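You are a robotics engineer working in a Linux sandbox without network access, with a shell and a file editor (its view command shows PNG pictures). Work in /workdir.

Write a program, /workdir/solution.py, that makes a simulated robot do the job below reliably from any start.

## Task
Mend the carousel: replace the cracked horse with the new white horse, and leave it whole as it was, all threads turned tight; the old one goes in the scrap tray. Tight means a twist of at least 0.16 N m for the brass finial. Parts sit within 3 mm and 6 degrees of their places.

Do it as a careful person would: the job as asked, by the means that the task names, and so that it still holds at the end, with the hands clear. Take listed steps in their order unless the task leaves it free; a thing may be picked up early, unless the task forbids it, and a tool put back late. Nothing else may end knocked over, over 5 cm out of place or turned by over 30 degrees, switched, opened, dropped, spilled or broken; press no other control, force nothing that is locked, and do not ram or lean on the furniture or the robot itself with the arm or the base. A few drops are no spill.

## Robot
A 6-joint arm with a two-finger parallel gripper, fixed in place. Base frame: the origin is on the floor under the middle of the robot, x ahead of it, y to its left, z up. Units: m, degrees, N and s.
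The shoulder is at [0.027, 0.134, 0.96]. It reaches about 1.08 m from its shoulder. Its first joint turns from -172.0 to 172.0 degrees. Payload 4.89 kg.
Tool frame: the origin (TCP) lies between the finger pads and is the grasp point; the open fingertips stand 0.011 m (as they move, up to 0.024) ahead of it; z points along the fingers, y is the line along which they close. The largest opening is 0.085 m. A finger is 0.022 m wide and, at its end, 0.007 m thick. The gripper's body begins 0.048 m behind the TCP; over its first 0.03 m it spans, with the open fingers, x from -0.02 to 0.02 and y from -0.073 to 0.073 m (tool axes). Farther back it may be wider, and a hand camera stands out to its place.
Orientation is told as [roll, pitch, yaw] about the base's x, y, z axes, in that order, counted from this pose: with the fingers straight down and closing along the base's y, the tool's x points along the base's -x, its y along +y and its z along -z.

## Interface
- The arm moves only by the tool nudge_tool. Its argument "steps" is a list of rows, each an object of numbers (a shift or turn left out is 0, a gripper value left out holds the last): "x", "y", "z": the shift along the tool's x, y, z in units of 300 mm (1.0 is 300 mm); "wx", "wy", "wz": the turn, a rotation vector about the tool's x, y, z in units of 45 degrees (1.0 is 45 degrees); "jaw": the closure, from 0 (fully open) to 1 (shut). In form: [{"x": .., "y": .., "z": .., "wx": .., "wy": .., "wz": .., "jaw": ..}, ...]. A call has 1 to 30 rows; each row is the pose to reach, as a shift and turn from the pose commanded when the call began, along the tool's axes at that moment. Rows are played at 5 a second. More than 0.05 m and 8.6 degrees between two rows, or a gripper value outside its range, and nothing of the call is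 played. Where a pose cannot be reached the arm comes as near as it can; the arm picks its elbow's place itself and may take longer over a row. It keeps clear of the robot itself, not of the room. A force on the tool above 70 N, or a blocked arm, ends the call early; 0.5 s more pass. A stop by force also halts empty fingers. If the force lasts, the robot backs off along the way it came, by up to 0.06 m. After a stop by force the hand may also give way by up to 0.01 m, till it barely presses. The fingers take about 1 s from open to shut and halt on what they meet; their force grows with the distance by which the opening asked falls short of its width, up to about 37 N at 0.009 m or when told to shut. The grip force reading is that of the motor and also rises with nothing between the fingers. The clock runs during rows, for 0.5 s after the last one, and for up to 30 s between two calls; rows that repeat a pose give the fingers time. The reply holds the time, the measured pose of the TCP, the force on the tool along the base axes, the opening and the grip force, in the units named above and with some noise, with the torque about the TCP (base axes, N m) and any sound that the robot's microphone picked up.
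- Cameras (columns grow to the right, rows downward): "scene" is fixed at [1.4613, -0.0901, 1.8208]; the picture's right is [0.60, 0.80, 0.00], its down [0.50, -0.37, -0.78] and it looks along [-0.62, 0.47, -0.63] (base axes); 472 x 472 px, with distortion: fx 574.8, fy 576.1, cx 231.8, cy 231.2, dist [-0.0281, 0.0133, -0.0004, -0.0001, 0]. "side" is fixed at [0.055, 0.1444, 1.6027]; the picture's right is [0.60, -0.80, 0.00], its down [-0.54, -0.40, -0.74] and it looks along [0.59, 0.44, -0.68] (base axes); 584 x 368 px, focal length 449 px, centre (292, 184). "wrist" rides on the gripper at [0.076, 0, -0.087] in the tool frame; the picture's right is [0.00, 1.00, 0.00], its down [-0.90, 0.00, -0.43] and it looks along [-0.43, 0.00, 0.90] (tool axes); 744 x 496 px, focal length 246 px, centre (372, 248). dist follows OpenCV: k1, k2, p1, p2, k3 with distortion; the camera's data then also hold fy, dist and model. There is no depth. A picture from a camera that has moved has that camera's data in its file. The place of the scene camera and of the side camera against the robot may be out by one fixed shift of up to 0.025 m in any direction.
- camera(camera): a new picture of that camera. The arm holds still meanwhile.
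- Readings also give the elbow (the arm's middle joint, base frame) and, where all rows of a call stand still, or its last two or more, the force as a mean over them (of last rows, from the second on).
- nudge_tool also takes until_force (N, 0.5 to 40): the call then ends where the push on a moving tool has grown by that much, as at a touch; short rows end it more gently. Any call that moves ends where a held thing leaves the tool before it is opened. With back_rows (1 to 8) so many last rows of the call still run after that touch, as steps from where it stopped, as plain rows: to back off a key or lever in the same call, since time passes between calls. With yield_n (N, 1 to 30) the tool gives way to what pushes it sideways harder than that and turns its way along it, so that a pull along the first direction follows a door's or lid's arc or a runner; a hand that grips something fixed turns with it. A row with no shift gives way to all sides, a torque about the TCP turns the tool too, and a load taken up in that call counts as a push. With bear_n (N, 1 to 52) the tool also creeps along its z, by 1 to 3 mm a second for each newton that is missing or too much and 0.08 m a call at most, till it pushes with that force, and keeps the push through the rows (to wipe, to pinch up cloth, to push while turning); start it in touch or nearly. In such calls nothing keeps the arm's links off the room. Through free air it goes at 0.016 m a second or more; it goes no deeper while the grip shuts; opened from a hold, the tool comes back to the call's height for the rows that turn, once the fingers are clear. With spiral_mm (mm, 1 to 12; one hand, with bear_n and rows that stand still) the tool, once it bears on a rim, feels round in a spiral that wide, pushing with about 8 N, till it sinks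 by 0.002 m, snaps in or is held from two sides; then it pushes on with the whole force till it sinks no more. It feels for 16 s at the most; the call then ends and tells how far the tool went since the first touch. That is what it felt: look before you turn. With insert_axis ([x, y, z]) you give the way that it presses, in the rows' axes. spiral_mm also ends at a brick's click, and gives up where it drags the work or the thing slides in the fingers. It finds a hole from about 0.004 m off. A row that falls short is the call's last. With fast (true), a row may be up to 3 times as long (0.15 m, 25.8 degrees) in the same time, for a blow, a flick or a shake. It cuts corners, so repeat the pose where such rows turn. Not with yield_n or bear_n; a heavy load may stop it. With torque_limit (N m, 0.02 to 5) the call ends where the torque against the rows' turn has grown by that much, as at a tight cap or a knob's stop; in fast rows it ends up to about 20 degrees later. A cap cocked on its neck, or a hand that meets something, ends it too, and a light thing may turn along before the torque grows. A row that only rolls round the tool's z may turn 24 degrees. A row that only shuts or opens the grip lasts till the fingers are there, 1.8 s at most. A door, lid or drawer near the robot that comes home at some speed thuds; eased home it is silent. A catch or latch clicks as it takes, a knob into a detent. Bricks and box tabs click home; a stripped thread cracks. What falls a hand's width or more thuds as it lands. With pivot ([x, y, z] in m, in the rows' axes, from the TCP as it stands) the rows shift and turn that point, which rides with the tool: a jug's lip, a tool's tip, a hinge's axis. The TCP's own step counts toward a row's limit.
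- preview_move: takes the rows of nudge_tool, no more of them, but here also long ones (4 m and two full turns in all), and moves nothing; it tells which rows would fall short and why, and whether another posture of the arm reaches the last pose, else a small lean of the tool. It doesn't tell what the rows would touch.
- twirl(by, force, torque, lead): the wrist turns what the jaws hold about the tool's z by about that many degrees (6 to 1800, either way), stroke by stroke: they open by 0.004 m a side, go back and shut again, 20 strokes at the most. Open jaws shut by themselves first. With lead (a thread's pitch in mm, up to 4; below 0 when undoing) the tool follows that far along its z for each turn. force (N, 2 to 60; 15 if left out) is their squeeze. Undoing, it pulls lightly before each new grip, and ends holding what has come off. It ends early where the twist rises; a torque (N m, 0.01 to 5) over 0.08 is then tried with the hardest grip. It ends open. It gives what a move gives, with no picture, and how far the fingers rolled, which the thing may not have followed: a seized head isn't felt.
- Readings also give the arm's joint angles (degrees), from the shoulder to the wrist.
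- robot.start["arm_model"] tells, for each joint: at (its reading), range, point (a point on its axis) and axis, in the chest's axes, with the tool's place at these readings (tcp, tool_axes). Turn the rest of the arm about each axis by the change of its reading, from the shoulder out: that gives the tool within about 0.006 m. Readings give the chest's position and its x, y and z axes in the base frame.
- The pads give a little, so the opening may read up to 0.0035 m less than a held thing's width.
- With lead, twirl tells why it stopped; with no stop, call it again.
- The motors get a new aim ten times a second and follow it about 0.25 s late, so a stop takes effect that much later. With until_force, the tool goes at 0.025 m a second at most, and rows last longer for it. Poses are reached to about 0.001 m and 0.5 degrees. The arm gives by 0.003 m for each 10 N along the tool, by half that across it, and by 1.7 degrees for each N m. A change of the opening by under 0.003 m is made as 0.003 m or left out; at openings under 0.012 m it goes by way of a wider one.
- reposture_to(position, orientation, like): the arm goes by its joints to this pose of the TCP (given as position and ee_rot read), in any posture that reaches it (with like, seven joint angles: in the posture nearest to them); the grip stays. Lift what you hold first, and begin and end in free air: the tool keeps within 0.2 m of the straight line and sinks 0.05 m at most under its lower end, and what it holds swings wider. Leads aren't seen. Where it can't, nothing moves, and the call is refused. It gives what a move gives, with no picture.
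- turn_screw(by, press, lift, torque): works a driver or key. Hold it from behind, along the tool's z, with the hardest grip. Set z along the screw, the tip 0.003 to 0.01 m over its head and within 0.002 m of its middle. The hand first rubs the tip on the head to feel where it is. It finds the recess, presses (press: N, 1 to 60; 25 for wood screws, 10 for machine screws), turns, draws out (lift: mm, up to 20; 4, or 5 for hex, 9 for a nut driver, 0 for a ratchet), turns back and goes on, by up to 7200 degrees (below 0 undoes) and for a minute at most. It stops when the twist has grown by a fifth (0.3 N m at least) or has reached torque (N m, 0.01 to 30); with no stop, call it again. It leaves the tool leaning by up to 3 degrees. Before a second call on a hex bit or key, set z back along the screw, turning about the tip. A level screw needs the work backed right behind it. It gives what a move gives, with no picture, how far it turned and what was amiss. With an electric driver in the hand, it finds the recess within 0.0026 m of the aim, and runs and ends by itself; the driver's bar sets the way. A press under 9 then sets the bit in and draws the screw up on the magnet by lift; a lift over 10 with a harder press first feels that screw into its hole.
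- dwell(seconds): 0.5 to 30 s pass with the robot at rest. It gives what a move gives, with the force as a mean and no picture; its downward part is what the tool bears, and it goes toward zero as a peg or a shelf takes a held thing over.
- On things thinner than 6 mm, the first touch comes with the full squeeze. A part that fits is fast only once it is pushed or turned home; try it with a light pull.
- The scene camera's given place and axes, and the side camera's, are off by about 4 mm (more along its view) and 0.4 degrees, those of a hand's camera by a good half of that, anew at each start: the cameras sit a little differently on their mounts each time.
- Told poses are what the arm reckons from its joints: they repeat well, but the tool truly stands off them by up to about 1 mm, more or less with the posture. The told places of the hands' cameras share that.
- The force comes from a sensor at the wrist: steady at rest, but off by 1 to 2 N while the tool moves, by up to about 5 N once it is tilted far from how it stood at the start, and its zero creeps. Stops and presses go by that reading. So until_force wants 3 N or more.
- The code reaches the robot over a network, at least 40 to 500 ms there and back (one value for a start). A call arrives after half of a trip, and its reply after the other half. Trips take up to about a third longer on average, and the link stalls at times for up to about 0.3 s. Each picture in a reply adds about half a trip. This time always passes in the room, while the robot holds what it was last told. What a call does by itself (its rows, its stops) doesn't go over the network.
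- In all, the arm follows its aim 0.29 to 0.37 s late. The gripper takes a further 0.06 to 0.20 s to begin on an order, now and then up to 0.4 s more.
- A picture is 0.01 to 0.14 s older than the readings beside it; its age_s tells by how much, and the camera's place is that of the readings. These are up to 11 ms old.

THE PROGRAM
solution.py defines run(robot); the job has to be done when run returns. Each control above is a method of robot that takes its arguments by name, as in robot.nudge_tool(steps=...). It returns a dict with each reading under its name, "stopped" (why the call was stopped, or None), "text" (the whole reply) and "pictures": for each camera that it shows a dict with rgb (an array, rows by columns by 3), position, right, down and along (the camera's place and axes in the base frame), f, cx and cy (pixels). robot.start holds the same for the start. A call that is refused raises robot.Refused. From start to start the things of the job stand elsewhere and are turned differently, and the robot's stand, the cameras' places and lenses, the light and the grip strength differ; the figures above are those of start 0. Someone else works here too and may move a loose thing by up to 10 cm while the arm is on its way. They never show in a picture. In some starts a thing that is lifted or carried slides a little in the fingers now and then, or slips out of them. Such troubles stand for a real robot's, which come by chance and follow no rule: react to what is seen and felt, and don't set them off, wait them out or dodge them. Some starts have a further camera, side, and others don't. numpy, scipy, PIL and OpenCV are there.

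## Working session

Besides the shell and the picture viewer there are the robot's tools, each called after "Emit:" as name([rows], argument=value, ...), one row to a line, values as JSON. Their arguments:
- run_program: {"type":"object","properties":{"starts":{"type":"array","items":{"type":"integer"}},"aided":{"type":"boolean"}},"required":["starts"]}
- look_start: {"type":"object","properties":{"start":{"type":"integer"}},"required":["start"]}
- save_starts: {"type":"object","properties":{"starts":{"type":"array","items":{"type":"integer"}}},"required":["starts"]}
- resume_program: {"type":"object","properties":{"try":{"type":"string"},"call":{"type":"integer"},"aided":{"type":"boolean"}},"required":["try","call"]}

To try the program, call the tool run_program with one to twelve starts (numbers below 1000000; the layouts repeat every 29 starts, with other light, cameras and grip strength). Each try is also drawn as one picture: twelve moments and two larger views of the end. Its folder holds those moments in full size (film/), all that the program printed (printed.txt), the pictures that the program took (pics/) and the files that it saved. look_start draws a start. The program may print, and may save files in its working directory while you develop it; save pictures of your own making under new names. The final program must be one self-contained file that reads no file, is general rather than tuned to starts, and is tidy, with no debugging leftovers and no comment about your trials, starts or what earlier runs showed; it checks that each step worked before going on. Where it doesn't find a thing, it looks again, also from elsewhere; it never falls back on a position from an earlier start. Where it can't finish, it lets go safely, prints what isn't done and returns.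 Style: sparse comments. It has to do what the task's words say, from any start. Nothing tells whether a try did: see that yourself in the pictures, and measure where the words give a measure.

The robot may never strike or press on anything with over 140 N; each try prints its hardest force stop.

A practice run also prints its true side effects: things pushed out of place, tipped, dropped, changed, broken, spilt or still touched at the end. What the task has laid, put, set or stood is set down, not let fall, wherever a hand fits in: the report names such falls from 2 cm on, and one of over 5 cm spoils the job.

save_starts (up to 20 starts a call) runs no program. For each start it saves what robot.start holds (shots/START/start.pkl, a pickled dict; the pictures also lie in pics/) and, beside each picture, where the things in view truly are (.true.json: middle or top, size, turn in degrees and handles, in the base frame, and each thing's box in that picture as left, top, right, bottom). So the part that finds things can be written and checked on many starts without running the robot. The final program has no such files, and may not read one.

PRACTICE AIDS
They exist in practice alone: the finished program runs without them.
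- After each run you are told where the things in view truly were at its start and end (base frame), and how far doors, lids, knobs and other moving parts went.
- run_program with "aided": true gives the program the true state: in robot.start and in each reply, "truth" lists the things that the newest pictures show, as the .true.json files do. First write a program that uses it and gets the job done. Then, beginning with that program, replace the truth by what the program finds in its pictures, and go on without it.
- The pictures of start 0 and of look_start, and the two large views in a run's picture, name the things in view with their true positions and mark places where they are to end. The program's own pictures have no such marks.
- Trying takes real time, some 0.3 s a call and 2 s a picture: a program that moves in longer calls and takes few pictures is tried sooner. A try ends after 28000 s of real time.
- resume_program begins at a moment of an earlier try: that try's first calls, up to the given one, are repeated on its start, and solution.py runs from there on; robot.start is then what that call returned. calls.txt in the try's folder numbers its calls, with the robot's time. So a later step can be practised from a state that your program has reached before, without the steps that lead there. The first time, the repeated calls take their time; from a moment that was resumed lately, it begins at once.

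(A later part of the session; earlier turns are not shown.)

```bash
cd /workdir; ls; ls dev src runs | head -120; wc -l src/*.py; cat dev/build.sh
```

```text
__pycache__
dev
pics
runs
shots
solution.py
src
start0
dev:
D.json
base.py
build.sh
cam.py
e1.py
e2.py
e3.py
e4.py
e5.py
e6.py
e7.py
e8.py
hook.py
horse.py
jumps.py
lib.py
m1.png
m2.png
m3.png
models.py
mont.py
mount0.npy
only_survey.py
p2.tmp
rect.py
show.py
src_v1
summ.py
t1.py
t10.py
t11.py
t12.py
t13.py
t14.py
t15.py
t2.py
t3.py
t4.py
t5.py
t6.py
t7.py
t8.py
t9.py

runs:
003_start0
004_start0
005_start0
006_start0
007_start0
008_start0
009_start0
010_start0
011_start13
011_start16
011_start2
012_start13
012_start16
012_start2
013_start0
013_start13
013_start16
013_start2
014_start16
015_start1
015_start10
015_start11
015_start12
015_start14
015_start3
015_start4
015_start5
015_start6
015_start7
015_start8
015_start9

src:
p0_head.py
p1_geom.py
p2_parts.py
p3_arm.py
p4_room.py
p5_job.py
p6_steps.py
   14 src/p0_head.py
  277 src/p1_geom.py
  397 src/p2_parts.py
  149 src/p3_arm.py
   86 src/p4_room.py
  261 src/p5_job.py
  438 src/p6_steps.py
 1622 total
#!/bin/bash
# usage: build.sh [extra dev files...]; no args = final program
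cd /workdir; cat src/p*.py "$@" > solution.py; python3 -m py_compile solution.py && wc -l solution.py
```

```bash
cd /workdir; cat src/p0_head.py src/p1_geom.py
```

```text
"""Mend the carousel: swap the cracked horse for the new one and close it up again.

Every part is located by fitting a small 3D edge model to pictures of the hand camera.
Each step is checked by sight or touch and repeated if it did not work.
"""
from contextlib import suppress
from itertools import takewhile

import cv2
import numpy as np
from scipy.spatial.transform import Rotation

MM = 0.001
EX, EY, EZ = np.eye(3)


# ---------------------------------------------------------------- geometry

def unit(v):
    return v / np.maximum(np.linalg.norm(v, axis=-1, keepdims=True), 1e-12)


def wrap(angle, period=360.0):
    return (angle + period / 2) % period - period / 2


def turned(axis, degrees):
    return Rotation.from_rotvec(np.radians(degrees) * np.asarray(axis, float)).as_matrix()


def heading(degrees):
    a = np.radians(degrees)
    return np.stack([np.cos(a), np.sin(a), np.zeros_like(a)], -1)


def bearing(v):
    return float(np.degrees(np.arctan2(v[1], v[0])))


def gap(a, b):
    """Distance as seen from above."""
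    return float(np.hypot(a[0] - b[0], a[1] - b[1]))


def at_height(p, z):
    return np.array([p[0], p[1], z], float)


class Pose:
    def __init__(self, p, R=None):
        self.p = np.array(p, float)
        self.R = np.eye(3) if R is None else R

    def __call__(self, points):
        return self.p + np.asarray(points) @ self.R.T

    def __matmul__(self, other):
        return Pose(self(other.p), self.R @ other.R)

    def inv(self):
        return Pose(-self.R.T @ self.p, self.R.T)

    @property
    def yaw(self):
        return bearing(self.R[:, 0])

    @property
    def lean(self):
        return float(np.degrees(np.arccos(np.clip(self.R[2, 2], -1, 1))))


def upright(p, yaw=0.0):
    return Pose(p, turned(EZ, yaw))


def raised(pose, by):
    return Pose(pose.p + by * EZ, pose.R)


def between(start, end):
    """The shift (m) and turn (degrees) from one pose to the other, in the first one's axes."""
    local = start.inv() @ end
    return np.r_[local.p, Rotation.from_matrix(local.R).as_rotvec(degrees=True)]


def moved(pose, move):
    return pose @ Pose(move[:3], turned(move[3:], 1))


def close(a, b, distance, angle):
    miss = between(a, b)
    return np.linalg.norm(miss[:3]) < distance and np.linalg.norm(miss[3:]) < angle


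# ---------------------------------------------------------------- pictures

class View:
    """A picture with its camera. The hand camera's mount is a shared 6-vector of corrections."""

    def __init__(self, picture, opening=None, mount=None, balance=1.0):
        self.rgb = cv2.GaussianBlur(np.float32(picture['rgb'] * balance), (0, 0), 0.6)
        self.told_eye = np.array(picture['position'], float)
        self.told_axes = np.array([picture[k] for k in ('right', 'down', 'along')], float)
        self.f = np.array([picture['f'], picture.get('fy') or picture['f']], float)
        self.centre = np.array([picture['cx'], picture['cy']], float) - 0.5
        self.dist = picture.get('dist')
        self.mount = np.zeros(6) if mount is None else mount
        self.clear = np.ones(self.rgb.shape[:2], np.uint8)
        if opening is not None:
            self.hide_gripper(opening)

    @property
    def eye(self):
        return self.told_eye + self.mount[:3] @ self.told_axes

    @property
    def axes(self):
        return Rotation.from_rotvec(self.mount[3:]).as_matrix() @ self.told_axes

    def hide_gripper(self, opening):
        tool = Pose(-CAMERA_AXES @ CAMERA_AT, CAMERA_AXES)
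        tip, half = fingertips(opening), opening / 2
        height, width = self.clear.shape
        for side in (-1, 1):
            corners = tool([(-0.011, side * half, -0.02), (-0.011, side * half, tip),
                            (0.011, side * half, tip), (0.011, side * (half + 0.009), tip),
                            (0.011, side * (half + 0.03), -0.02)])
            corners = corners - self.mount[:3]
            uv = self.centre + self.f * corners[:, :2] / corners[:, 2:]
            outline = np.vstack([uv, [uv[-1, 0] + side * 0.3 * width, height], [uv[0, 0], height]])
            outline[2:5, 1] -= 3
            cv2.fillPoly(self.clear, [np.round(outline).astype(np.int32)], 0)
        self.clear[int(0.81 * height):] = 0

    def project(self, points):
        local = (np.asarray(points) - self.eye) @ self.axes.T
        xy = local[..., :2] / np.maximum(local[..., 2:], 1e-4)
        if self.dist is not None:
            rr = np.minimum((xy ** 2).sum(-1, keepdims=True), 1.0)
            xy = xy * (1 + rr * (self.dist[0] + rr * self.dist[1]))
        return self.centre + self.f * xy

    def ray(self, uv):
        xy = (np.asarray(uv, float) - self.centre) / self.f
        return unit(np.append(xy, 1.0) @ self.axes)

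    def on_level(self, uv, z):
        ray = self.ray(uv)
        return self.eye + ray * (z - self.eye[2]) / ray[2]

    def sample(self, uv):
        """Colours at these pixels, and whether each is in plain sight."""
        shape = uv.shape[:-1]
        flat = np.clip(uv.reshape(-1, 2), -9, 9999).astype(np.float32)
        count = len(flat)
        grid = np.resize(flat, (count // 1024 + 1, 1024, 2))
        rgb = cv2.remap(self.rgb, grid, None, cv2.INTER_LINEAR, borderMode=cv2.BORDER_REPLICATE)
        seen = cv2.remap(self.clear, grid, None, cv2.INTER_NEAREST)
        return (rgb.reshape(-1, 3)[:count].reshape(*shape, 3),
                seen.reshape(-1)[:count].reshape(shape) > 0)

    def colours(self, points):
        return self.sample(self.project(points))


CAMERA_AT = np.array([0.0757, 0.0, -0.0863])
CAMERA_AXES = unit(np.array([[0, 1, 0], [-0.9028, 0, -0.4301], [-0.4301, 0, 0.9028]]))


def fingertips(opening):
    """How far the fingertips stand ahead of the TCP."""
    return float(np.sqrt(0.057 ** 2 - (opening / 2 - 0.0053) ** 2) - 0.0325)


# ---------------------------------------------------------------- edge models
# A model maps the eye (in the part's frame) to rows of: point, tangent, outward direction and
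# the colour channel that falls on the way out (zero: any change of colour).

RED, WARM, BLUE = (1, -1, 0), (1, 0, -1), (-1, 0, 1)
PALE, DARK, ANY = (0.33, 0.33, 0.33), (-0.33, -0.33, -0.33), (0, 0, 0)


def edges(points, tangent, outward, channel):
    points = np.atleast_2d(points)
    return np.hstack([np.broadcast_to(np.asarray(a, float), points.shape)
                      for a in (points, tangent, outward, channel)])


def line(a, b, outward, channel, count):
    a, b = np.asarray(a, float), np.asarray(b, float)
    steps = (np.arange(count)[:, None] + 0.5) / count
    return edges(a + steps * (b - a), unit(b - a), outward, channel)


def arc(radius, z, channel, angles, outward=None):
    out = heading(angles)
    return edges(radius * out + z * EZ, heading(angles + 90), out if outward is None else outward, channel)


def half_round(eye, far, count, spread=80):
    return bearing(eye) + 180 * far + np.linspace(-spread, spread, count)


def post(eye, foot, radius, low, high, channel, count):
    """The two flanks of an upright cylinder."""
    foot = np.asarray(foot, float)
    towards = unit(at_height(eye - foot, 0))
    inset = min(radius / max(gap(eye, foot), 1e-6), 1.0)
    rows = []
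    for side in (-1, 1):
        out = side * np.cross(EZ, towards) * np.sqrt(1 - inset ** 2) + towards * inset
        rows.append(line(foot + radius * out + low * EZ, foot + radius * out + high * EZ, out, channel, count))
    return np.vstack(rows)


def box(eye, centre, half, low, high, channel, count, yaw=0.0):
    """The outline of a square prism seen from above."""
    rows = []
    normals = heading(yaw + 90.0 * np.arange(4))
    facing = normals @ (eye - centre) > half
    for k, out in enumerate(normals):
        side = np.cross(EZ, out)
        middle = centre + half * out + (low if facing[k] else high) * EZ
        rows.append(line(middle - 0.85 * half * side, middle + 0.85 * half * side,
                         -EZ + out if facing[k] else out, channel, count))
        if facing[k] != facing[(k + 1) % 4]:
            corner = centre + half * (out + side)
            rows.append(line(corner + low * EZ, corner + high * EZ, out + side, channel, 2))
    return np.vstack(rows)


def find_edges(view, rows, pose, reach):
    """Searches across each model edge; gives the points, the pixels found, normals and flags."""
    points = pose(rows[:, :3])
    uv = view.project(points)
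    along = unit(view.project(points + 1e-4 * rows[:, 3:6] @ pose.R.T) - uv)
    normal = along[:, ::-1] * (1, -1)
    outward = view.project(points + 1e-4 * rows[:, 6:9] @ pose.R.T) - uv
    normal *= np.where((normal * outward).sum(1) < 0, -1.0, 1.0)[:, None]
    offsets = np.arange(-reach - 1, reach + 1.01, 0.5)
    grid = uv[:, None, None] + offsets[:, None, None] * normal[:, None, None] \
        + np.array([-1.0, 0.0, 1.0])[:, None] * along[:, None, None]
    rgb, seen = view.sample(grid)
    profile = rgb.mean(2)
    fall = profile[:, :-2] - profile[:, 2:]
    channel = rows[:, 9:]
    fall = np.where(channel.any(1)[:, None], np.einsum('nkc,nc->nk', fall, channel),
                    np.linalg.norm(fall, axis=2) * 0.6)
    inner, offsets = fall[:, 1:-1], offsets[2:-2]
    peak = (inner >= fall[:, :-2]) & (inner > fall[:, 2:]) & (inner > 3.5)
    best = np.argmax(peak * np.sqrt(np.abs(inner)) * np.exp(-0.7 * (offsets / reach) ** 2), 1)
    n = np.arange(len(rows))
    before, top, after = fall[n, best], fall[n, best + 1], fall[n, best + 2]
    shift = offsets[best] + 0.25 * (before - after) / np.minimum(before - 2 * top + after, -1e-6)
    visible = seen[:, seen.shape[1] // 2, 1]
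    return points, uv + np.where(peak[n, best], shift, 0)[:, None] * normal, normal, \
        peak[n, best] & visible, visible


def fit(model, views, guess, slack, reaches=(6, 4, 3, 2, 2), mount_slack=None):
    """Fits a part's pose to the pictures. slack: prior spread in x, y, z (m), lean and yaw (deg).

    With mount_slack the camera mount is refined too. The pose gets .support, the share of
    the model's visible edges that were found in the worst picture.
    """
    sigma = np.r_[slack[:3], np.radians([slack[3], slack[3], slack[4]]),
                  np.zeros(6) if mount_slack is None else mount_slack]
    pose, mount = Pose(guess.p, guess.R), views[0].mount
    for reach in reaches:
        found = [(view, rows := model(pose.inv()(view.eye)), *find_edges(view, rows, pose, reach)[1:])
                 for view in views]
        for scale in (reach / 2, reach / 4, reach / 4):
            drift = np.r_[pose.p - guess.p, Rotation.from_matrix(pose.R @ guess.R.T).as_rotvec(), mount]
            H, g, support = np.eye(12), -drift / np.maximum(sigma, 1e-9) * (sigma > 0), []
            for view, rows, target, normal, ok, visible in found:
                points = pose(rows[ok, :3])
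                local = (points - view.eye) @ view.axes.T
                miss = ((target[ok] - view.project(points)) * normal[ok]).sum(1)
                pull = normal[ok] * view.f / local[:, 2:]
                pull = np.c_[pull, -(pull * local[:, :2]).sum(1) / local[:, 2]]
                world = pull @ view.axes
                J = np.c_[world, np.cross(points - pose.p, world), -pull, np.cross(local, pull)] * sigma
                weight = 1 / (1 + (miss / scale) ** 2) ** 2
                H += (J.T * weight) @ J
                g += (J.T * weight) @ miss
                support.append((np.abs(miss) < 0.9).sum() / max(visible.sum(), 0.3 * len(rows)))
            step = np.linalg.solve(H, g) * sigma
            pose = Pose(pose.p + step[:3], Rotation.from_rotvec(step[3:6]).as_matrix() @ pose.R)
            mount += step[6:]
    pose.support = min(support)
    return pose
```

```bash
cd /workdir; cat src/p2_parts.py
```

```text
# ---------------------------------------------------------------- the parts (own frames, z up)

TABLE = 0.800
CANOPY_SEAT, CANOPY_RADIUS, CANOPY_BORE, HUB_TOP, HUB_WIDTH = 0.134, 0.075, 0.010, 0.055, 0.0293
ROD_TOP, PITCH, THREAD, FINIAL_LEAD_IN = 0.198, 0.001, 0.0061, 0.0031
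FINIAL_WIDTH, FINIAL_GRIP, FINIAL_HEIGHT = 0.025, 0.011, 0.030
RING, DECK, PEG, POLE_TOP, POLE_WIDTH = 0.050, 0.041, 0.011, 0.101, 0.004
BLOCK_HALF, BLOCK_TOP, BLOCK_SEAT = 0.0374, 0.016, 0.005
TRAY_HALF, TRAY_TOP, TRAY_FLOOR = 0.085, 0.035, 0.004


def roof_height(radius):
    return np.interp(radius, MM * np.array([22, 30, 40, 55, 70]), MM * np.array([33.8, 28.6, 23.9, 18.0, 13.7]))


def canopy_model(eye):
    r = np.linspace(0.022, 0.068, 8)[:, None]
    z = roof_height(r)
    slope = np.gradient(z[:, 0], r[:, 0])[:, None]
    rows = [arc(0.0147, 0.0388, BLUE, half_round(eye, False, 12)),
            arc(0.0147, 0.0534, BLUE, half_round(eye, True, 12))]
    for k in range(12):
        out, cream = heading(30.0 * k), heading(30.0 * k + (90 if k % 2 else -90))
        rows.append(edges(r * out + z * EZ - 0.45 * MM * cream, out + slope * EZ, cream, RED))
        hem = 30.0 * k + np.array([6, 12, 18, 24])
        rows.append(arc(0.0727, 0.0128, (0, -0.3, 1), hem) if k % 2 else arc(0.0732, 0.0128, RED, hem))
    return np.vstack(rows)


CREAM = np.array([182.0, 171.0, 146.0])
CREAM_STRIPES = 0.05 * heading(45.0 + 60 * np.arange(6)) + roof_height(0.05) * EZ


def base_model(eye):
    rows = [arc(0.0753, 0.0389, PALE, np.arange(0, 360, 7.5)),
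            arc(0.0188, 0.1442, BLUE, half_round(eye, True, 12, 90)),
            post(eye, (0, 0, 0), 0.0025, 0.146, 0.196, WARM, 8)]
    for foot in RING * heading(90.0 * np.arange(4)):
        rows.append(box(eye, foot, 0.0074, 0.0406, 0.0511, WARM, 4))
        rows.append(post(eye, foot, 0.0016, 0.110, 0.140, WARM, 4))
    rows = np.vstack(rows)
    sight = rows[:, :2] - eye[:2]
    share = -(sight @ eye[:2]) / (sight ** 2).sum(1)
    nearest = eye + share[:, None] * (rows[:, :3] - eye)
    behind_column = (share < 0.98) & (np.hypot(*nearest[:, :2].T) < 0.013) & (nearest[:, 2] < 0.146)
    return rows[~behind_column]


def block_model(eye):
    return box(eye, np.zeros(3), BLOCK_HALF, 0.0, BLOCK_TOP, WARM, 12)


def tray_model(eye):
    return box(eye, np.zeros(3), TRAY_HALF, 0.004, TRAY_TOP, WARM, 12)


def outline(eye, limbs, channel):
    """The silhouette of tapered limbs, each given by two balls (x, y, z, radius)."""
    a, b = limbs[:, 0], limbs[:, 1]
    steps = np.linspace(0, 1, 9)[:, None, None]
    balls = (a + steps * (b - a)).reshape(-1, 4)
    middles = (a + steps[1::2] * (b - a)).reshape(-1, 4)
    flank = unit(np.cross(middles[:, :3] - eye, np.tile((b - a)[:, :3], (4, 1))))
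    ends = np.unique(limbs.reshape(-1, 4), axis=0)
    u = unit(np.cross(ends[:, :3] - eye, EX + 0.01))
    v = unit(np.cross(ends[:, :3] - eye, u))
    out = np.vstack([flank, -flank] + [u * np.cos(t) + v * np.sin(t) for t in np.arange(8) * np.pi / 4])
    centres = np.vstack([middles, middles] + [ends] * 8)
    points = centres[:, :3] + centres[:, 3:] * out
    rays, sight = unit(points - eye), balls[:, :3] - eye
    passes = np.sqrt(np.maximum((sight ** 2).sum(1) - (rays @ sight.T) ** 2, 0))
    outer = (passes > balls[:, 3] - 0.12 * MM).all(1)
    return edges(points[outer], np.cross(rays[outer], out[outer]), out[outer], channel)


def limbs_of(chains):
    return MM * np.array([pair for chain in chains for pair in zip(chain, chain[1:])])


HORSE_LIMBS = limbs_of([
    [(-13, 0, 50.9, 8.2), (0.1, 0, 50.5, 7.8), (11, 0, 51.6, 8.4)],
    [(13.5, 0, 54.8, 5.7), (19.4, 0, 67.9, 4.6)],
    [(20.3, 0, 69.9, 4.6), (28.8, 0, 63.2, 2.6)],
    [(-18.7, 0, 55, 2.2), (-26.1, 0, 52.2, 3), (-27.7, 0, 39.5, 1.3)],
    [(7.9, 0, 59.6, 2), (16.5, 0, 73, 2)],
] + [[(x, side * y, z, r) for x, y, z, r in chain] for side in (1, -1) for chain in (
    [(-14.3, 4.6, 45.8, 3.5), (-14.9, 4.5, 35.7, 2.4), (-20, 4.5, 29.9, 1.7)],
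    [(12, 4.5, 46.7, 3.1), (24.3, 4.6, 43.3, 2.2), (22.8, 4.3, 35.1, 1.6)],
    [(18.3, 1.5, 73.3, 0.1), (18.5, 2.6, 77, 0.8)],
)])
HORSE_COAT = MM * np.array([(x, 0, z) for x, z in (
    (-17, 51), (-14, 53), (-14, 48), (-11, 51), (7, 49), (10, 50), (13, 49), (18, 63), (20, 67), (25, 66))])
HORSE_FLESH = np.vstack([balls[:, :3] + 0.5 * balls[:, 3:] * way for way in (EX, EY, EZ, -EX, -EY, -EZ)
                         for balls in np.linspace(HORSE_LIMBS[:4, 0], HORSE_LIMBS[:4, 1], 3)])
HORSE_SADDLE = MM * np.array([(-3, 0, 54), (-1, 0, 53), (-4, 0, 56)])
HORSE_TAIL = MM * np.array([(-24, 0, 53), (-26, 0, 50)])


def horse_model(eye):
    return np.vstack([outline(eye, HORSE_LIMBS, ANY),
                      post(eye, (0, 0, 0), 0.0016, 0.016, 0.034, WARM, 4),
                      post(eye, (0, 0, 0), 0.0016, 0.066, 0.100, WARM, 6),
                      arc(0.0062, 0.0121, WARM, half_round(eye, False, 10, 120))])


def finial_model(eye):
    radius, tip = FINIAL_WIDTH / 2, FINIAL_HEIGHT * EZ
    side = unit(np.cross(EZ, eye))
    spike = np.vstack([line(0.022 * EZ + 0.0062 * out, tip + 0.0005 * out, out + 0.6 * EZ, WARM, 4)
                       for out in (side, -side)] + [edges(tip, side, EZ, WARM)] * 3)
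    sight = spike[:, :3] - eye
    behind = spike[:, :3] + sight * ((FINIAL_GRIP - spike[:, 2]) / sight[:, 2])[:, None]
    return np.vstack([arc(radius, 0.0, WARM, half_round(eye, False, 14)),
                      arc(radius, FINIAL_GRIP, WARM, half_round(eye, True, 14)),
                      post(eye, (0, 0, 0), radius, 0.0, FINIAL_GRIP, WARM, 3),
                      spike[np.hypot(*behind[:, :2].T) > radius]])


def socket_pose(base, index):
    """Where a horse stands when it is in that socket: it faces anticlockwise."""
    return base @ upright(RING * heading(90.0 * index) + DECK * EZ, 90.0 * index + 90)


# ---------------------------------------------------------------- rough search on level maps

def contrast(rgb, a, b):
    return (rgb[..., a] - rgb[..., b]) / (rgb[..., a] + rgb[..., b] + 12)


def ramp(value, low, high):
    return np.clip((value - low) / (high - low), 0, 1)


class Chart:
    """A square patch of the room, seen from above."""

    def __init__(self, centre, span, cell):
        self.centre, self.cell = centre, cell
        steps = np.arange(-span, span + cell / 2, cell)
        self.xy = np.stack(np.meshgrid(centre[0] + steps, centre[1] + steps), -1)

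    def look(self, view, z):
        points = np.dstack([self.xy, np.full(self.xy.shape[:2], z)])
        rgb, seen = view.colours(points)
        return rgb, seen & ((points - view.eye) @ view.axes[2] > 0.02)

    def distance(self, point):
        return np.linalg.norm(self.xy - np.asarray(point)[:2], axis=-1)

    def offsets(self, radius):
        n = int(radius / self.cell) + 1
        return np.meshgrid(*[np.arange(-n, n + 1) * self.cell] * 2)

    def mean(self, values, kernel):
        kernel = np.asarray(kernel, np.float32)
        return cv2.filter2D(values.astype(np.float32), -1, kernel / np.abs(kernel).sum(),
                            borderType=cv2.BORDER_CONSTANT)

    def peaks(self, score, apart, least, count=3):
        score, found = score.copy(), []
        while len(found) < count and score.max() > least:
            found.append(np.unravel_index(np.argmax(score), score.shape))
            score[self.distance(self.xy[found[-1]]) < apart] = -np.inf
        return found


def stripe_map(chart, view, z):
    """Response to a six-fold red and cream roof; its phase gives the roof's turn."""
    dx, dy = chart.offsets(0.07)
    wave = np.exp(6j * np.arctan2(dy, dx))
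    total = 0
    for radius in (0.032, 0.047, 0.062):
        rgb, seen = chart.look(view, z + roof_height(radius))
        red = ramp(contrast(rgb, 0, 1), 0.12, 0.36) * seen
        ring = np.abs(np.hypot(dx, dy) - radius) < 0.007
        total = total + chart.mean(red, ring * wave.real) + 1j * chart.mean(red, ring * wave.imag)
    return total / 3


def bare_table(rgb, seen):
    """How much each cell looks like the blue sideboard top, in the present light."""
    blue = contrast(rgb, 2, 0)
    sample = blue[seen & (blue > 0.12)]
    tint = np.median(sample) if len(sample) > 50 else 0.3
    return np.where(seen, ramp(blue, 0.35 * tint, 0.65 * tint), 0.4)


def wood(rgb):
    return ramp(contrast(rgb, 0, 2), 0.12, 0.22) * ramp(contrast(rgb, 0, 1), 0.34, 0.28)


def brass(rgb):
    return ramp(contrast(rgb, 1, 2), 0.2, 0.35)


def cream(rgb):
    return ramp(contrast(rgb, 0, 2), -0.06, 0.0) * ramp(contrast(rgb, 0, 1), 0.16, 0.1) * ramp(rgb[..., 1], 70, 100)


def coat(rgb):
    return ramp(contrast(rgb, 0, 1), 0.16, 0.12) * ramp(np.abs(contrast(rgb, 0, 2) - 0.13), 0.22, 0.16) \
        * ramp(rgb[..., 1], 55, 85)


def grey(rgb):
    tone = contrast(rgb, 2, 0)
    return ramp(tone, 0.17, 0.1) * ramp(tone, -0.25, -0.17) * ramp(rgb[..., 1], 150, 115)


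def shape_guesses(chart, view, z, stuff, inner, outer, square=False):
    """Poses on the table of rings or squares made of that stuff, with bare table round them."""
    rgb, seen = chart.look(view, TABLE + z)
    inside, around = np.where(seen, stuff(rgb), 0.2), bare_table(rgb, seen)
    dx, dy = chart.offsets(1.42 * (outer + 0.016))
    yaws, scores = np.arange(-45, 45, 7.5) if square else np.zeros(1), []
    for c, s, _ in heading(yaws):
        size = np.maximum(abs(c * dx + s * dy), abs(c * dy - s * dx)) if square else np.hypot(dx, dy)
        scores.append(chart.mean(inside, (size >= inner) & (size < outer)) *
                      (0.2 + 0.8 * chart.mean(around, (size > outer) & (size < outer + 0.016))))
    scores = np.array(scores)
    return [upright(at_height(chart.xy[cell], TABLE), yaws[scores[:, cell[0], cell[1]].argmax()])
            for cell in chart.peaks(scores.max(0), outer, 0.25)]


def canopy_guesses(chart, view):
    found = []
    for z in (TABLE + CANOPY_SEAT, TABLE):
        stripes = stripe_map(chart, view, z)
        found += [(abs(stripes[cell]), at_height(chart.xy[cell], z), np.angle(stripes[cell], deg=True) / 6 - 15)
                  for cell in chart.peaks(np.abs(stripes), 0.05, 0.12, 2)]
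    return [upright(p, yaw) for _, p, yaw in sorted(found, key=lambda row: -row[0])]


def base_guesses(chart, view):
    yaws = np.arange(-45, 45, 2.0)
    sockets = RING * heading(yaws[:, None] + 90.0 * np.arange(4))[:, :, None] \
        + np.linspace(DECK, DECK + PEG, 3)[:, None] * EZ
    rings = shape_guesses(chart, view, DECK / 2, cream, 0.06, CANOPY_RADIUS + 0.004)
    return [upright(p, yaws[brass(view.colours(p + sockets)[0]).mean((1, 2)).argmax()])
            for p in [at_height(chart.centre, TABLE)] + [ring.p for ring in rings]]


def finial_guesses(chart, view):
    return shape_guesses(chart, view, FINIAL_GRIP, brass, 0, FINIAL_WIDTH / 2)


def block_guesses(chart, view):
    return shape_guesses(chart, view, BLOCK_TOP, wood, 0.015, BLOCK_HALF, square=True)


def tray_guesses(chart, view):
    return shape_guesses(chart, view, TRAY_TOP, grey, 0.04, TRAY_HALF, square=True)


def horse_likeness(view, pose):
    """How well coat, saddle and tail show where a horse in that pose would have them."""
    body, saddle, tail = (view.colours(pose(p))[0] for p in (HORSE_COAT, HORSE_SADDLE, HORSE_TAIL))
    return coat(body).mean() * (1 + ramp(contrast(saddle, 0, 1), 0.1, 0.3).mean()
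                                + ramp(contrast(tail, 0, 2), 0.15, 0.35).mean()) / 3


def tanness(view, pose):
    """The cracked horse has yellowed: this is above 0 for its coat and below 0 for a white one."""
    rgb = view.colours(pose(HORSE_FLESH))[0]
    return float((coat(rgb) * (2 * ramp(contrast(rgb, 0, 2), 0.11, 0.16) - 1)).mean())


# ---------------------------------------------------------------- parts that have fallen

FINIAL_HULLS = [np.vstack([MM * (r * heading(np.arange(0, 360, 20)) + z * EZ) for r, z in rings])
                for rings in (((12.5, 0), (12.5, 11), (5, 14)), ((4, 14), (6.3, 19), (6, 22), (0.5, 30)))]
HORSE_POLE = MM * np.array([(0, 0, z) for z in (4, 10, 20, 28, 72, 80, 88, 96)])
HORSE_MIDDLE = 0.05 * EZ


def resting_finial(point, yaw, lean):
    """A finial with its tip towards yaw that rests with its knurled part over the point."""
    R = turned(EZ, yaw) @ turned(EY, lean)
    lowest = (np.vstack(FINIAL_HULLS) @ R[2]).min()
    return Pose(at_height(point - FINIAL_GRIP / 2 * R[:, 2], point[2] - lowest), R)


def resting_horse(point, yaw, side, lean=90.0):
    """A horse on its side, with the top of its pole towards yaw and its middle over the point."""
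    R = turned(EZ, yaw) @ turned(EY, lean) @ turned(EZ, 90 * side)
    return Pose(at_height(point - R @ HORSE_MIDDLE, point[2] + 0.007), R)


def fallen_finial(view, near, floor):
    """Matches the finial's silhouette, standing or lying, to each patch of brass."""
    green = ramp(contrast(view.rgb, 1, 0), 0.0, 0.04) * ramp(contrast(view.rgb, 1, 2), -0.04, 0.02)
    gold = np.uint8(np.maximum(brass(view.rgb), green) * view.clear > 0.4)
    found = []
    for contour in cv2.findContours(gold, cv2.RETR_EXTERNAL, cv2.CHAIN_APPROX_NONE)[0]:
        corner = contour.min(0)[0] - 20
        patch = cv2.fillPoly(np.zeros(np.ptp(contour, axis=0)[0, ::-1] + 41, np.uint8), [contour - corner], 1)
        middle = np.argwhere(patch).mean(0)[::-1]
        point = view.on_level(corner + middle, TABLE + 0.012)
        area = patch.sum() * ((point - view.eye) @ view.axes[2] / view.f[0] / MM) ** 2
        if view.ray(corner + middle)[2] > -0.4 or not 250 < area < 900 or floor(point) is None:
            continue

        def silhouette(pose):
            drawn = np.zeros_like(patch)
            for hull in FINIAL_HULLS:
                pixels = np.int32(16 * (view.project(pose(hull)) - corner))
                cv2.fillConvexPoly(drawn, cv2.convexHull(pixels), 1, shift=4)
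            return drawn

        point = at_height(view.on_level(corner + middle, floor(point) + 0.012), floor(point))
        for yaw, lean in [(0, 0)] + [(yaw, lean) for yaw in range(0, 360, 8) for lean in (90, 120)]:
            pose = resting_finial(point, yaw, lean)
            drawn = np.argwhere(silhouette(pose)).mean(0)[::-1]
            pose.p += view.on_level(corner + middle, point[2] + 0.012) - view.on_level(corner + drawn, point[2] + 0.012)
            drawn = silhouette(pose)
            pose.support = (drawn & patch).sum() / (drawn | patch).sum()
            found.append(pose)
    return max((pose for pose in found if pose.support > 0.6), default=None,
               key=lambda pose: pose.support - 0.05 * gap(pose.p, near))


def fallen_horse(view, near, floor):
    """Looks for a coat, a saddle and a pole that lie together as they do on a horse on its side."""
    chart = Chart(near, 0.2, 0.002)
    rgb, seen = chart.look(view, TABLE + 0.012)
    warmth = contrast(rgb, 0, 2)
    pole = np.maximum(brass(rgb), ramp(warmth - cv2.medianBlur(warmth[::3, ::3], 5).repeat(3, 0).repeat(3, 1), 0.1, 0.3))
    marks = ((coat(rgb), HORSE_COAT), (ramp(contrast(rgb, 0, 1), 0.1, 0.3), HORSE_SADDLE), (pole, HORSE_POLE))
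    offsets = np.dstack(chart.offsets(0.055))[:, :, None]
    attitudes = [(yaw, side) for yaw in range(0, 360, 10) for side in (1, -1)]
    scores = np.ones((len(attitudes), *seen.shape), np.float32)
    for score, attitude in zip(scores, attitudes):
        pose = resting_horse(np.zeros(3), *attitude)
        for values, points in marks:
            kernel = (np.linalg.norm(offsets - pose(points)[:, :2], axis=-1) < 0.002).any(-1)
            score *= 0.1 + chart.mean(values * seen, kernel)
    found = []
    for cell in chart.peaks(scores.max(0), 0.01, 0.05, 6):
        point = at_height(chart.xy[cell], TABLE + 0.012)
        if floor(point) is not None:
            point = at_height(view.on_level(view.project(point), floor(point) + 0.01), floor(point))
            guess = resting_horse(point, *attitudes[scores[:, cell[0], cell[1]].argmax()])
            found.append(fit(horse_model, [view], guess, (0.005, 0.005, 0.002, 6, 10), (6, 6, 4, 3, 2, 2)))
    return max((pose for pose in found if pose.support > 0.6), key=lambda pose: pose.support, default=None)


class Part:
    """A thing with its last known pose; it looks the same after each turn by period degrees."""

    def __init__(self, name, model, guesses=None, period=360.0, least=0.5):
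        self.name, self.model, self.guesses = name, model, guesses
        self.period, self.least, self.pose = period, least, None

    def match(self, view, guess, lean=0.0):
        found = fit(self.model, [view], guess, (0.005, 0.005, 0.0007, lean, 8))
        if gap(found.p, guess.p) > 0.003:
            found = fit(self.model, [view], upright(at_height(found.p, guess.p[2]), found.yaw),
                        (0.005, 0.005, 0.0007, lean, 8))
        return found if found.support >= self.least else None

    def spot(self, view, centre=None):
        """Looks for the upright part at its last place, then all round. Tells whether it was found."""
        found = None
        if self.pose:
            level = TABLE + CANOPY_SEAT * (self.pose.p[2] > TABLE + CANOPY_SEAT / 2)
            found = self.match(view, upright(at_height(self.pose.p, level), self.pose.yaw))
        if not found or found.support < 0.7:
            chart = Chart(self.pose.p, 0.24, 0.002) if centre is None else Chart(centre, 0.5, 0.003)
            matches = [found] + [self.match(view, guess) for guess in self.guesses(chart, view)]
            found = max(filter(None, matches), key=lambda pose: pose.support, default=None)
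        if found and self.pose:
            turn = found.yaw - self.pose.yaw
            found.R = found.R @ turned(EZ, wrap(turn, self.period) - turn)
        self.pose = found or self.pose
        return bool(found)


class Loose(Part):
    """A part that gets carried: width is its size between the fingers, balls (mm) enclose it."""

    def __init__(self, name, model, width, balls, fallen=None, pinch=None, doubt=0.0, **looks):
        super().__init__(name, model, **looks)
        self.width, self.balls, self.fallen, self.pinch = width, MM * np.array(balls), fallen, pinch
        self.doubt = doubt

    def in_hand(self, view, guess):
        """Where the part is in the fingers: it may have slid down. Shifts below doubt are not believed."""
        best = fit(self.model, [view], guess, (0.002, 0.002, 0.001, 2, 3))
        for drop in (0.003, 0.006, 0.01):
            lower = fit(self.model, [view], raised(guess, -drop), (0.001, 0.001, 0.003, 4, 3))
            if lower.support > best.support + 0.04:
                best = lower
        if best.support < self.least - 0.05 or close(best, guess, self.doubt, 6):
            return guess
        return best if close(best, guess, 0.002, 3) else fit(self.model, [view], best, (0.002, 0.002, 0.003, 4, 3))
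```

```bash
cd /workdir; cat src/p3_arm.py src/p4_room.py
```

```text
# ---------------------------------------------------------------- the arm

SHOULDER = np.array([0.06, 0.0, 0.96])
ARM_SPAN, ARM_SIDE, WRIST_STEP, HAND_LENGTH = 0.811, 0.134, 0.100, 0.242
ROLL_LIMIT, FULL_OPENING = 168.0, 0.085
DOWN = np.diag([-1.0, 1.0, -1.0])


class Trouble(Exception):
    """A step did not work out."""


def hand(p, yaw, tilt=0.0):
    """A tool pose: the camera looks towards yaw, and the fingers point that way by tilt."""
    return Pose(p, turned(EZ, yaw) @ turned(EY, -tilt) @ DOWN)


def backed(tool, by):
    return Pose(tool.p - by * tool.R[:, 2], tool.R)


def outward(point):
    return bearing(point - SHOULDER)


def joints(tool):
    """The reach to spare, and the angles of the first and the last joint."""
    wrist = tool.p - HAND_LENGTH * tool.R[:, 2] - SHOULDER
    first = bearing(wrist) - np.degrees(np.arcsin(ARM_SIDE / max(gap(wrist, (0, 0)), ARM_SIDE)))
    across = heading(first + 90)
    out = unit(np.cross(tool.R[:, 2], across))
    reach = ARM_SPAN - np.linalg.norm(wrist - ARM_SIDE * across - WRIST_STEP * out)
    return reach, first, bearing((-out @ tool.R[:, 0], out @ tool.R[:, 1]))


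def spare(tool):
    reach, _, last = joints(tool)
    return min(reach, (ROLL_LIMIT - abs(last)) * MM)


def eased(tool):
    """The same pose, leaning outward as far as it takes to reach it."""
    axis = np.cross(heading(outward(tool.p)), EZ)
    for lean in range(0, 46, 3):
        pose = Pose(tool.p, turned(axis, lean) @ tool.R)
        if joints(pose)[0] > 0.004:
            break
    return pose


def to_state(tool):
    """Place, swing away from the vertical, and the yaw that the last joint can get to."""
    swing = unit(np.cross(tool.R[:, 2], EZ)) * np.degrees(np.arccos(np.clip(-tool.R[2, 2], -1, 1)))
    yaw = Pose(tool.p, turned(swing, -1) @ tool.R @ DOWN).yaw
    _, first, last = joints(tool)
    return np.r_[tool.p, swing[:2], first - last + wrap(yaw - first + last)]


def from_state(state):
    return Pose(state[:3], turned(np.r_[state[3:5], 0], 1) @ turned(EZ, state[5]) @ DOWN)


def waypoints(poses, pace, swing):
    states, way = [to_state(pose) for pose in poses], []
    for a, b in zip(states, states[1:]):
        count = int(max(np.linalg.norm((b - a)[:3]) / pace, np.linalg.norm((b - a)[3:]) / swing)) + 1
        way += list(np.linspace(a, b, count + 1)[1:])
    return way


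class Arm:
    """Rows count from the commanded pose, which is not told: aim estimates it from the readings."""

    def __init__(self, robot):
        self.robot, self.mount, self.balance = robot, np.zeros(6), np.ones(3)
        self.note(robot.start)

    def note(self, reply, aim=None):
        self.reply, self.width = reply, reply['width']
        self.tool = Pose(reply['position'],
                         Rotation.from_euler('xyz', reply['ee_rot'], degrees=True).as_matrix() @ DOWN)
        if aim is None or reply['stopped'] or not close(aim, self.tool, 0.004, 3):
            self.aim, self.doubt = self.tool, 4.0
        else:
            gain = self.doubt / (1 + self.doubt)
            self.aim, self.doubt = moved(aim, gain * between(aim, self.tool)), gain + 0.1

    def play(self, moves, opening=None, **options):
        """Plays rows of shift (m) and turn (degrees) in the tool's axes. Tells if it was stopped."""
        jaw = {} if opening is None else {'jaw': 1 - opening / FULL_OPENING}
        scale = np.repeat([0.3, 45.0], 3)
        rows = [dict(zip(('x', 'y', 'z', 'wx', 'wy', 'wz'), (move / scale).tolist()), **jaw) for move in moves]
        aim = None if 'bear_n' in options else moved(self.aim, moves[-1])
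        self.note(self.robot.nudge_tool(steps=rows, **options), aim)
        return bool(self.reply['stopped'])

    def follow(self, poses, pace, opening=None, **options):
        start, way = to_state(self.aim), waypoints([self.aim, *poses], pace, 7.5)
        while way:
            part = list(takewhile(lambda state: np.linalg.norm((state - start)[3:]) < 160, way[:29]))
            way, start = way[len(part):], part[-1]
            if self.play([between(self.aim, from_state(state)) for state in part + [start]], opening, **options):
                return True
        return False

    def go(self, *poses, pace=0.04, opening=None):
        if min(map(spare, poses)) < -0.004:
            raise Trouble('a pose is out of reach')
        if self.follow(poses, pace, opening):
            raise Trouble(self.reply['stopped'])
        if not close(self.tool, poses[-1], 0.008, 6):
            raise Trouble('the arm fell short')

    def settle(self, pose):
        for _ in range(3):
            if not close(self.tool, pose, 0.0006, 0.7):
                self.go(pose, pace=0.015)

    def touch(self, pose, force=3.0, pace=0.002):
        """Moves slowly towards the pose. Tells whether something was met on the way."""
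        return self.follow([pose], pace, until_force=force)

    def roll(self, degrees, advance=0.0, step=24.0, **options):
        """Turns about the tool's z; clockwise from above is positive. Tells if it was stopped."""
        count = int(abs(degrees) / step) + 1
        shares = np.minimum(np.arange(1, count + 2) / count, 1)
        return self.play(shares[:, None] * (0, 0, advance, 0, 0, degrees), **options)

    def twirl(self, **options):
        self.note(self.robot.twirl(**options))
        return self.reply['stopped'] or ''

    def jaws(self, opening):
        self.play([np.zeros(6)], opening)

    def feel(self, seconds=0.5):
        """The mean force, with the arm at rest."""
        self.note(self.robot.dwell(seconds=seconds), self.aim)
        return np.array(self.reply.get('mean force', self.reply['force']))

    def look(self):
        for _ in range(3):
            self.picture = self.robot.camera(camera='wrist')['pictures']['wrist']
            if np.linalg.norm(self.tool(CAMERA_AT) - self.picture['position']) < 0.001:
                break
            self.feel()
        return View(self.picture, self.width, self.mount, self.balance)


# ---------------------------------------------------------------- the sideboard
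# Obstacles are clouds of points, each the top of something that stands on the sideboard.

TALL = 0.27


def disc(point, radius, height):
    r, angle = np.meshgrid(np.linspace(0, radius, int(radius / 0.015) + 2), np.arange(0, 360, 10))
    return at_height(point, TABLE + height) + (r[..., None] * heading(angle)).reshape(-1, 3)


def slab(pose, half, rim, middle):
    steps = np.linspace(-half, half, int(half / 0.005))
    return pose([(x, y, rim if max(abs(x), abs(y)) == half else middle) for x in steps for y in steps])


def hand_balls(opening):
    """Balls (x, y, z, radius) that enclose the hand; the first four are the fingertips."""
    half = opening / 2 / MM
    return MM * np.array([(x, side * (half + 3), 18, 6) for x in (-6, 6) for side in (-1, 1)] + [
        (0, side * y, z, r) for y, z, r in ((half + 4, 0, 11), (half + 12, -20, 20), (35, -55, 25)) for side in (-1, 1)
    ] + [(0, 0, -95, 42), (76, 0, -97, 36), (0, 0, -160, 45), (0, 0, -240, 60)])


def clearance(tool, obstacles, balls):
    near = obstacles[np.linalg.norm(obstacles[:, :2] - tool.p[:2], axis=1) < 0.3]
    apart = tool(balls[:, :3])[:, None] - near
    apart[..., 2] = np.maximum(apart[..., 2], 0)
    return (np.linalg.norm(apart, axis=2) - balls[:, 3:]).min(initial=1.0)


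def ease(tool, obstacles, opening):
    """The smallest margin that the hand has in this pose: to its reach, the top and the obstacles."""
    balls = hand_balls(opening)
    margin = min(spare(tool), spare(raised(tool, 0.04)), -0.33 - tool.R[2, 2],
                 (tool(balls[4:, :3])[:, 2] - balls[4:, 3]).min() - TABLE)
    return min(margin, clearance(tool, obstacles, balls)) if margin > 0 else -1.0


class Room:
    """What the pictures, taken from above the sideboard, show of its bare top."""

    def __init__(self, views, centre):
        self.chart = Chart(centre, 0.65, 0.005)
        self.blue = np.zeros(self.chart.xy.shape[:2], np.uint8)
        self.known = np.zeros_like(self.blue, bool)
        self.see(*views)
        points = self.chart.xy[self.bare > 0]
        _, size, angle = cv2.minAreaRect(points.astype(np.float32))
        away = outward(at_height(centre, 0))
        self.facing = away + wrap(angle + 90 * (size[0] > size[1]) - away, 180)
        self.depth = self.chart.xy @ heading(self.facing)[:2]
        self.front, self.back = self.depth[self.bare > 0].min(), self.depth[self.bare > 0].max()

    def see(self, *views):
        for view in views:
            self.blue |= bare_table(*self.chart.look(view, TABLE)) > 0.5
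        bare = cv2.medianBlur(self.blue, 3)
        _, labels, stats, _ = cv2.connectedComponentsWithStats(cv2.dilate(bare, np.ones((7, 7))))
        if len(stats) < 2:
            raise Trouble('the sideboard is not seen')
        self.bare = bare * (labels == 1 + stats[1:, cv2.CC_STAT_AREA].argmax())

    def explain(self, point, radius):
        """What hides the top round this point is a known thing."""
        self.known |= self.chart.distance(point) < radius

    def holds(self, point):
        return self.front - 0.005 < point @ heading(self.facing) < self.back + 0.005

    def free(self, obstacles):
        """For each cell, the radius of bare top round it."""
        bare = self.bare * (self.depth > self.front)
        cells = np.round((obstacles[:, :2] - self.chart.xy[0, 0]) / self.chart.cell).astype(int)
        bare[tuple(np.clip(cells, 0, len(bare) - 1).T[::-1])] = 0
        return cv2.distanceTransform(bare, cv2.DIST_L2, 5) * self.chart.cell

    def obstacles(self):
        """The wall, and whatever else hides the top; that is taken to be tall."""
        wall = (self.depth > self.back) & (self.depth < self.back + 0.06)
        unknown = (self.depth > self.front + 0.015) & (self.bare == 0) & ~self.known & (self.depth <= self.back)
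        unknown = cv2.morphologyEx(np.uint8(unknown), cv2.MORPH_OPEN, np.ones((3, 3)))
        tops = np.dstack([self.chart.xy, TABLE + np.where(wall, 2.0, TALL * unknown)])[::2, ::2]
        return tops[tops[..., 2] > TABLE]
```

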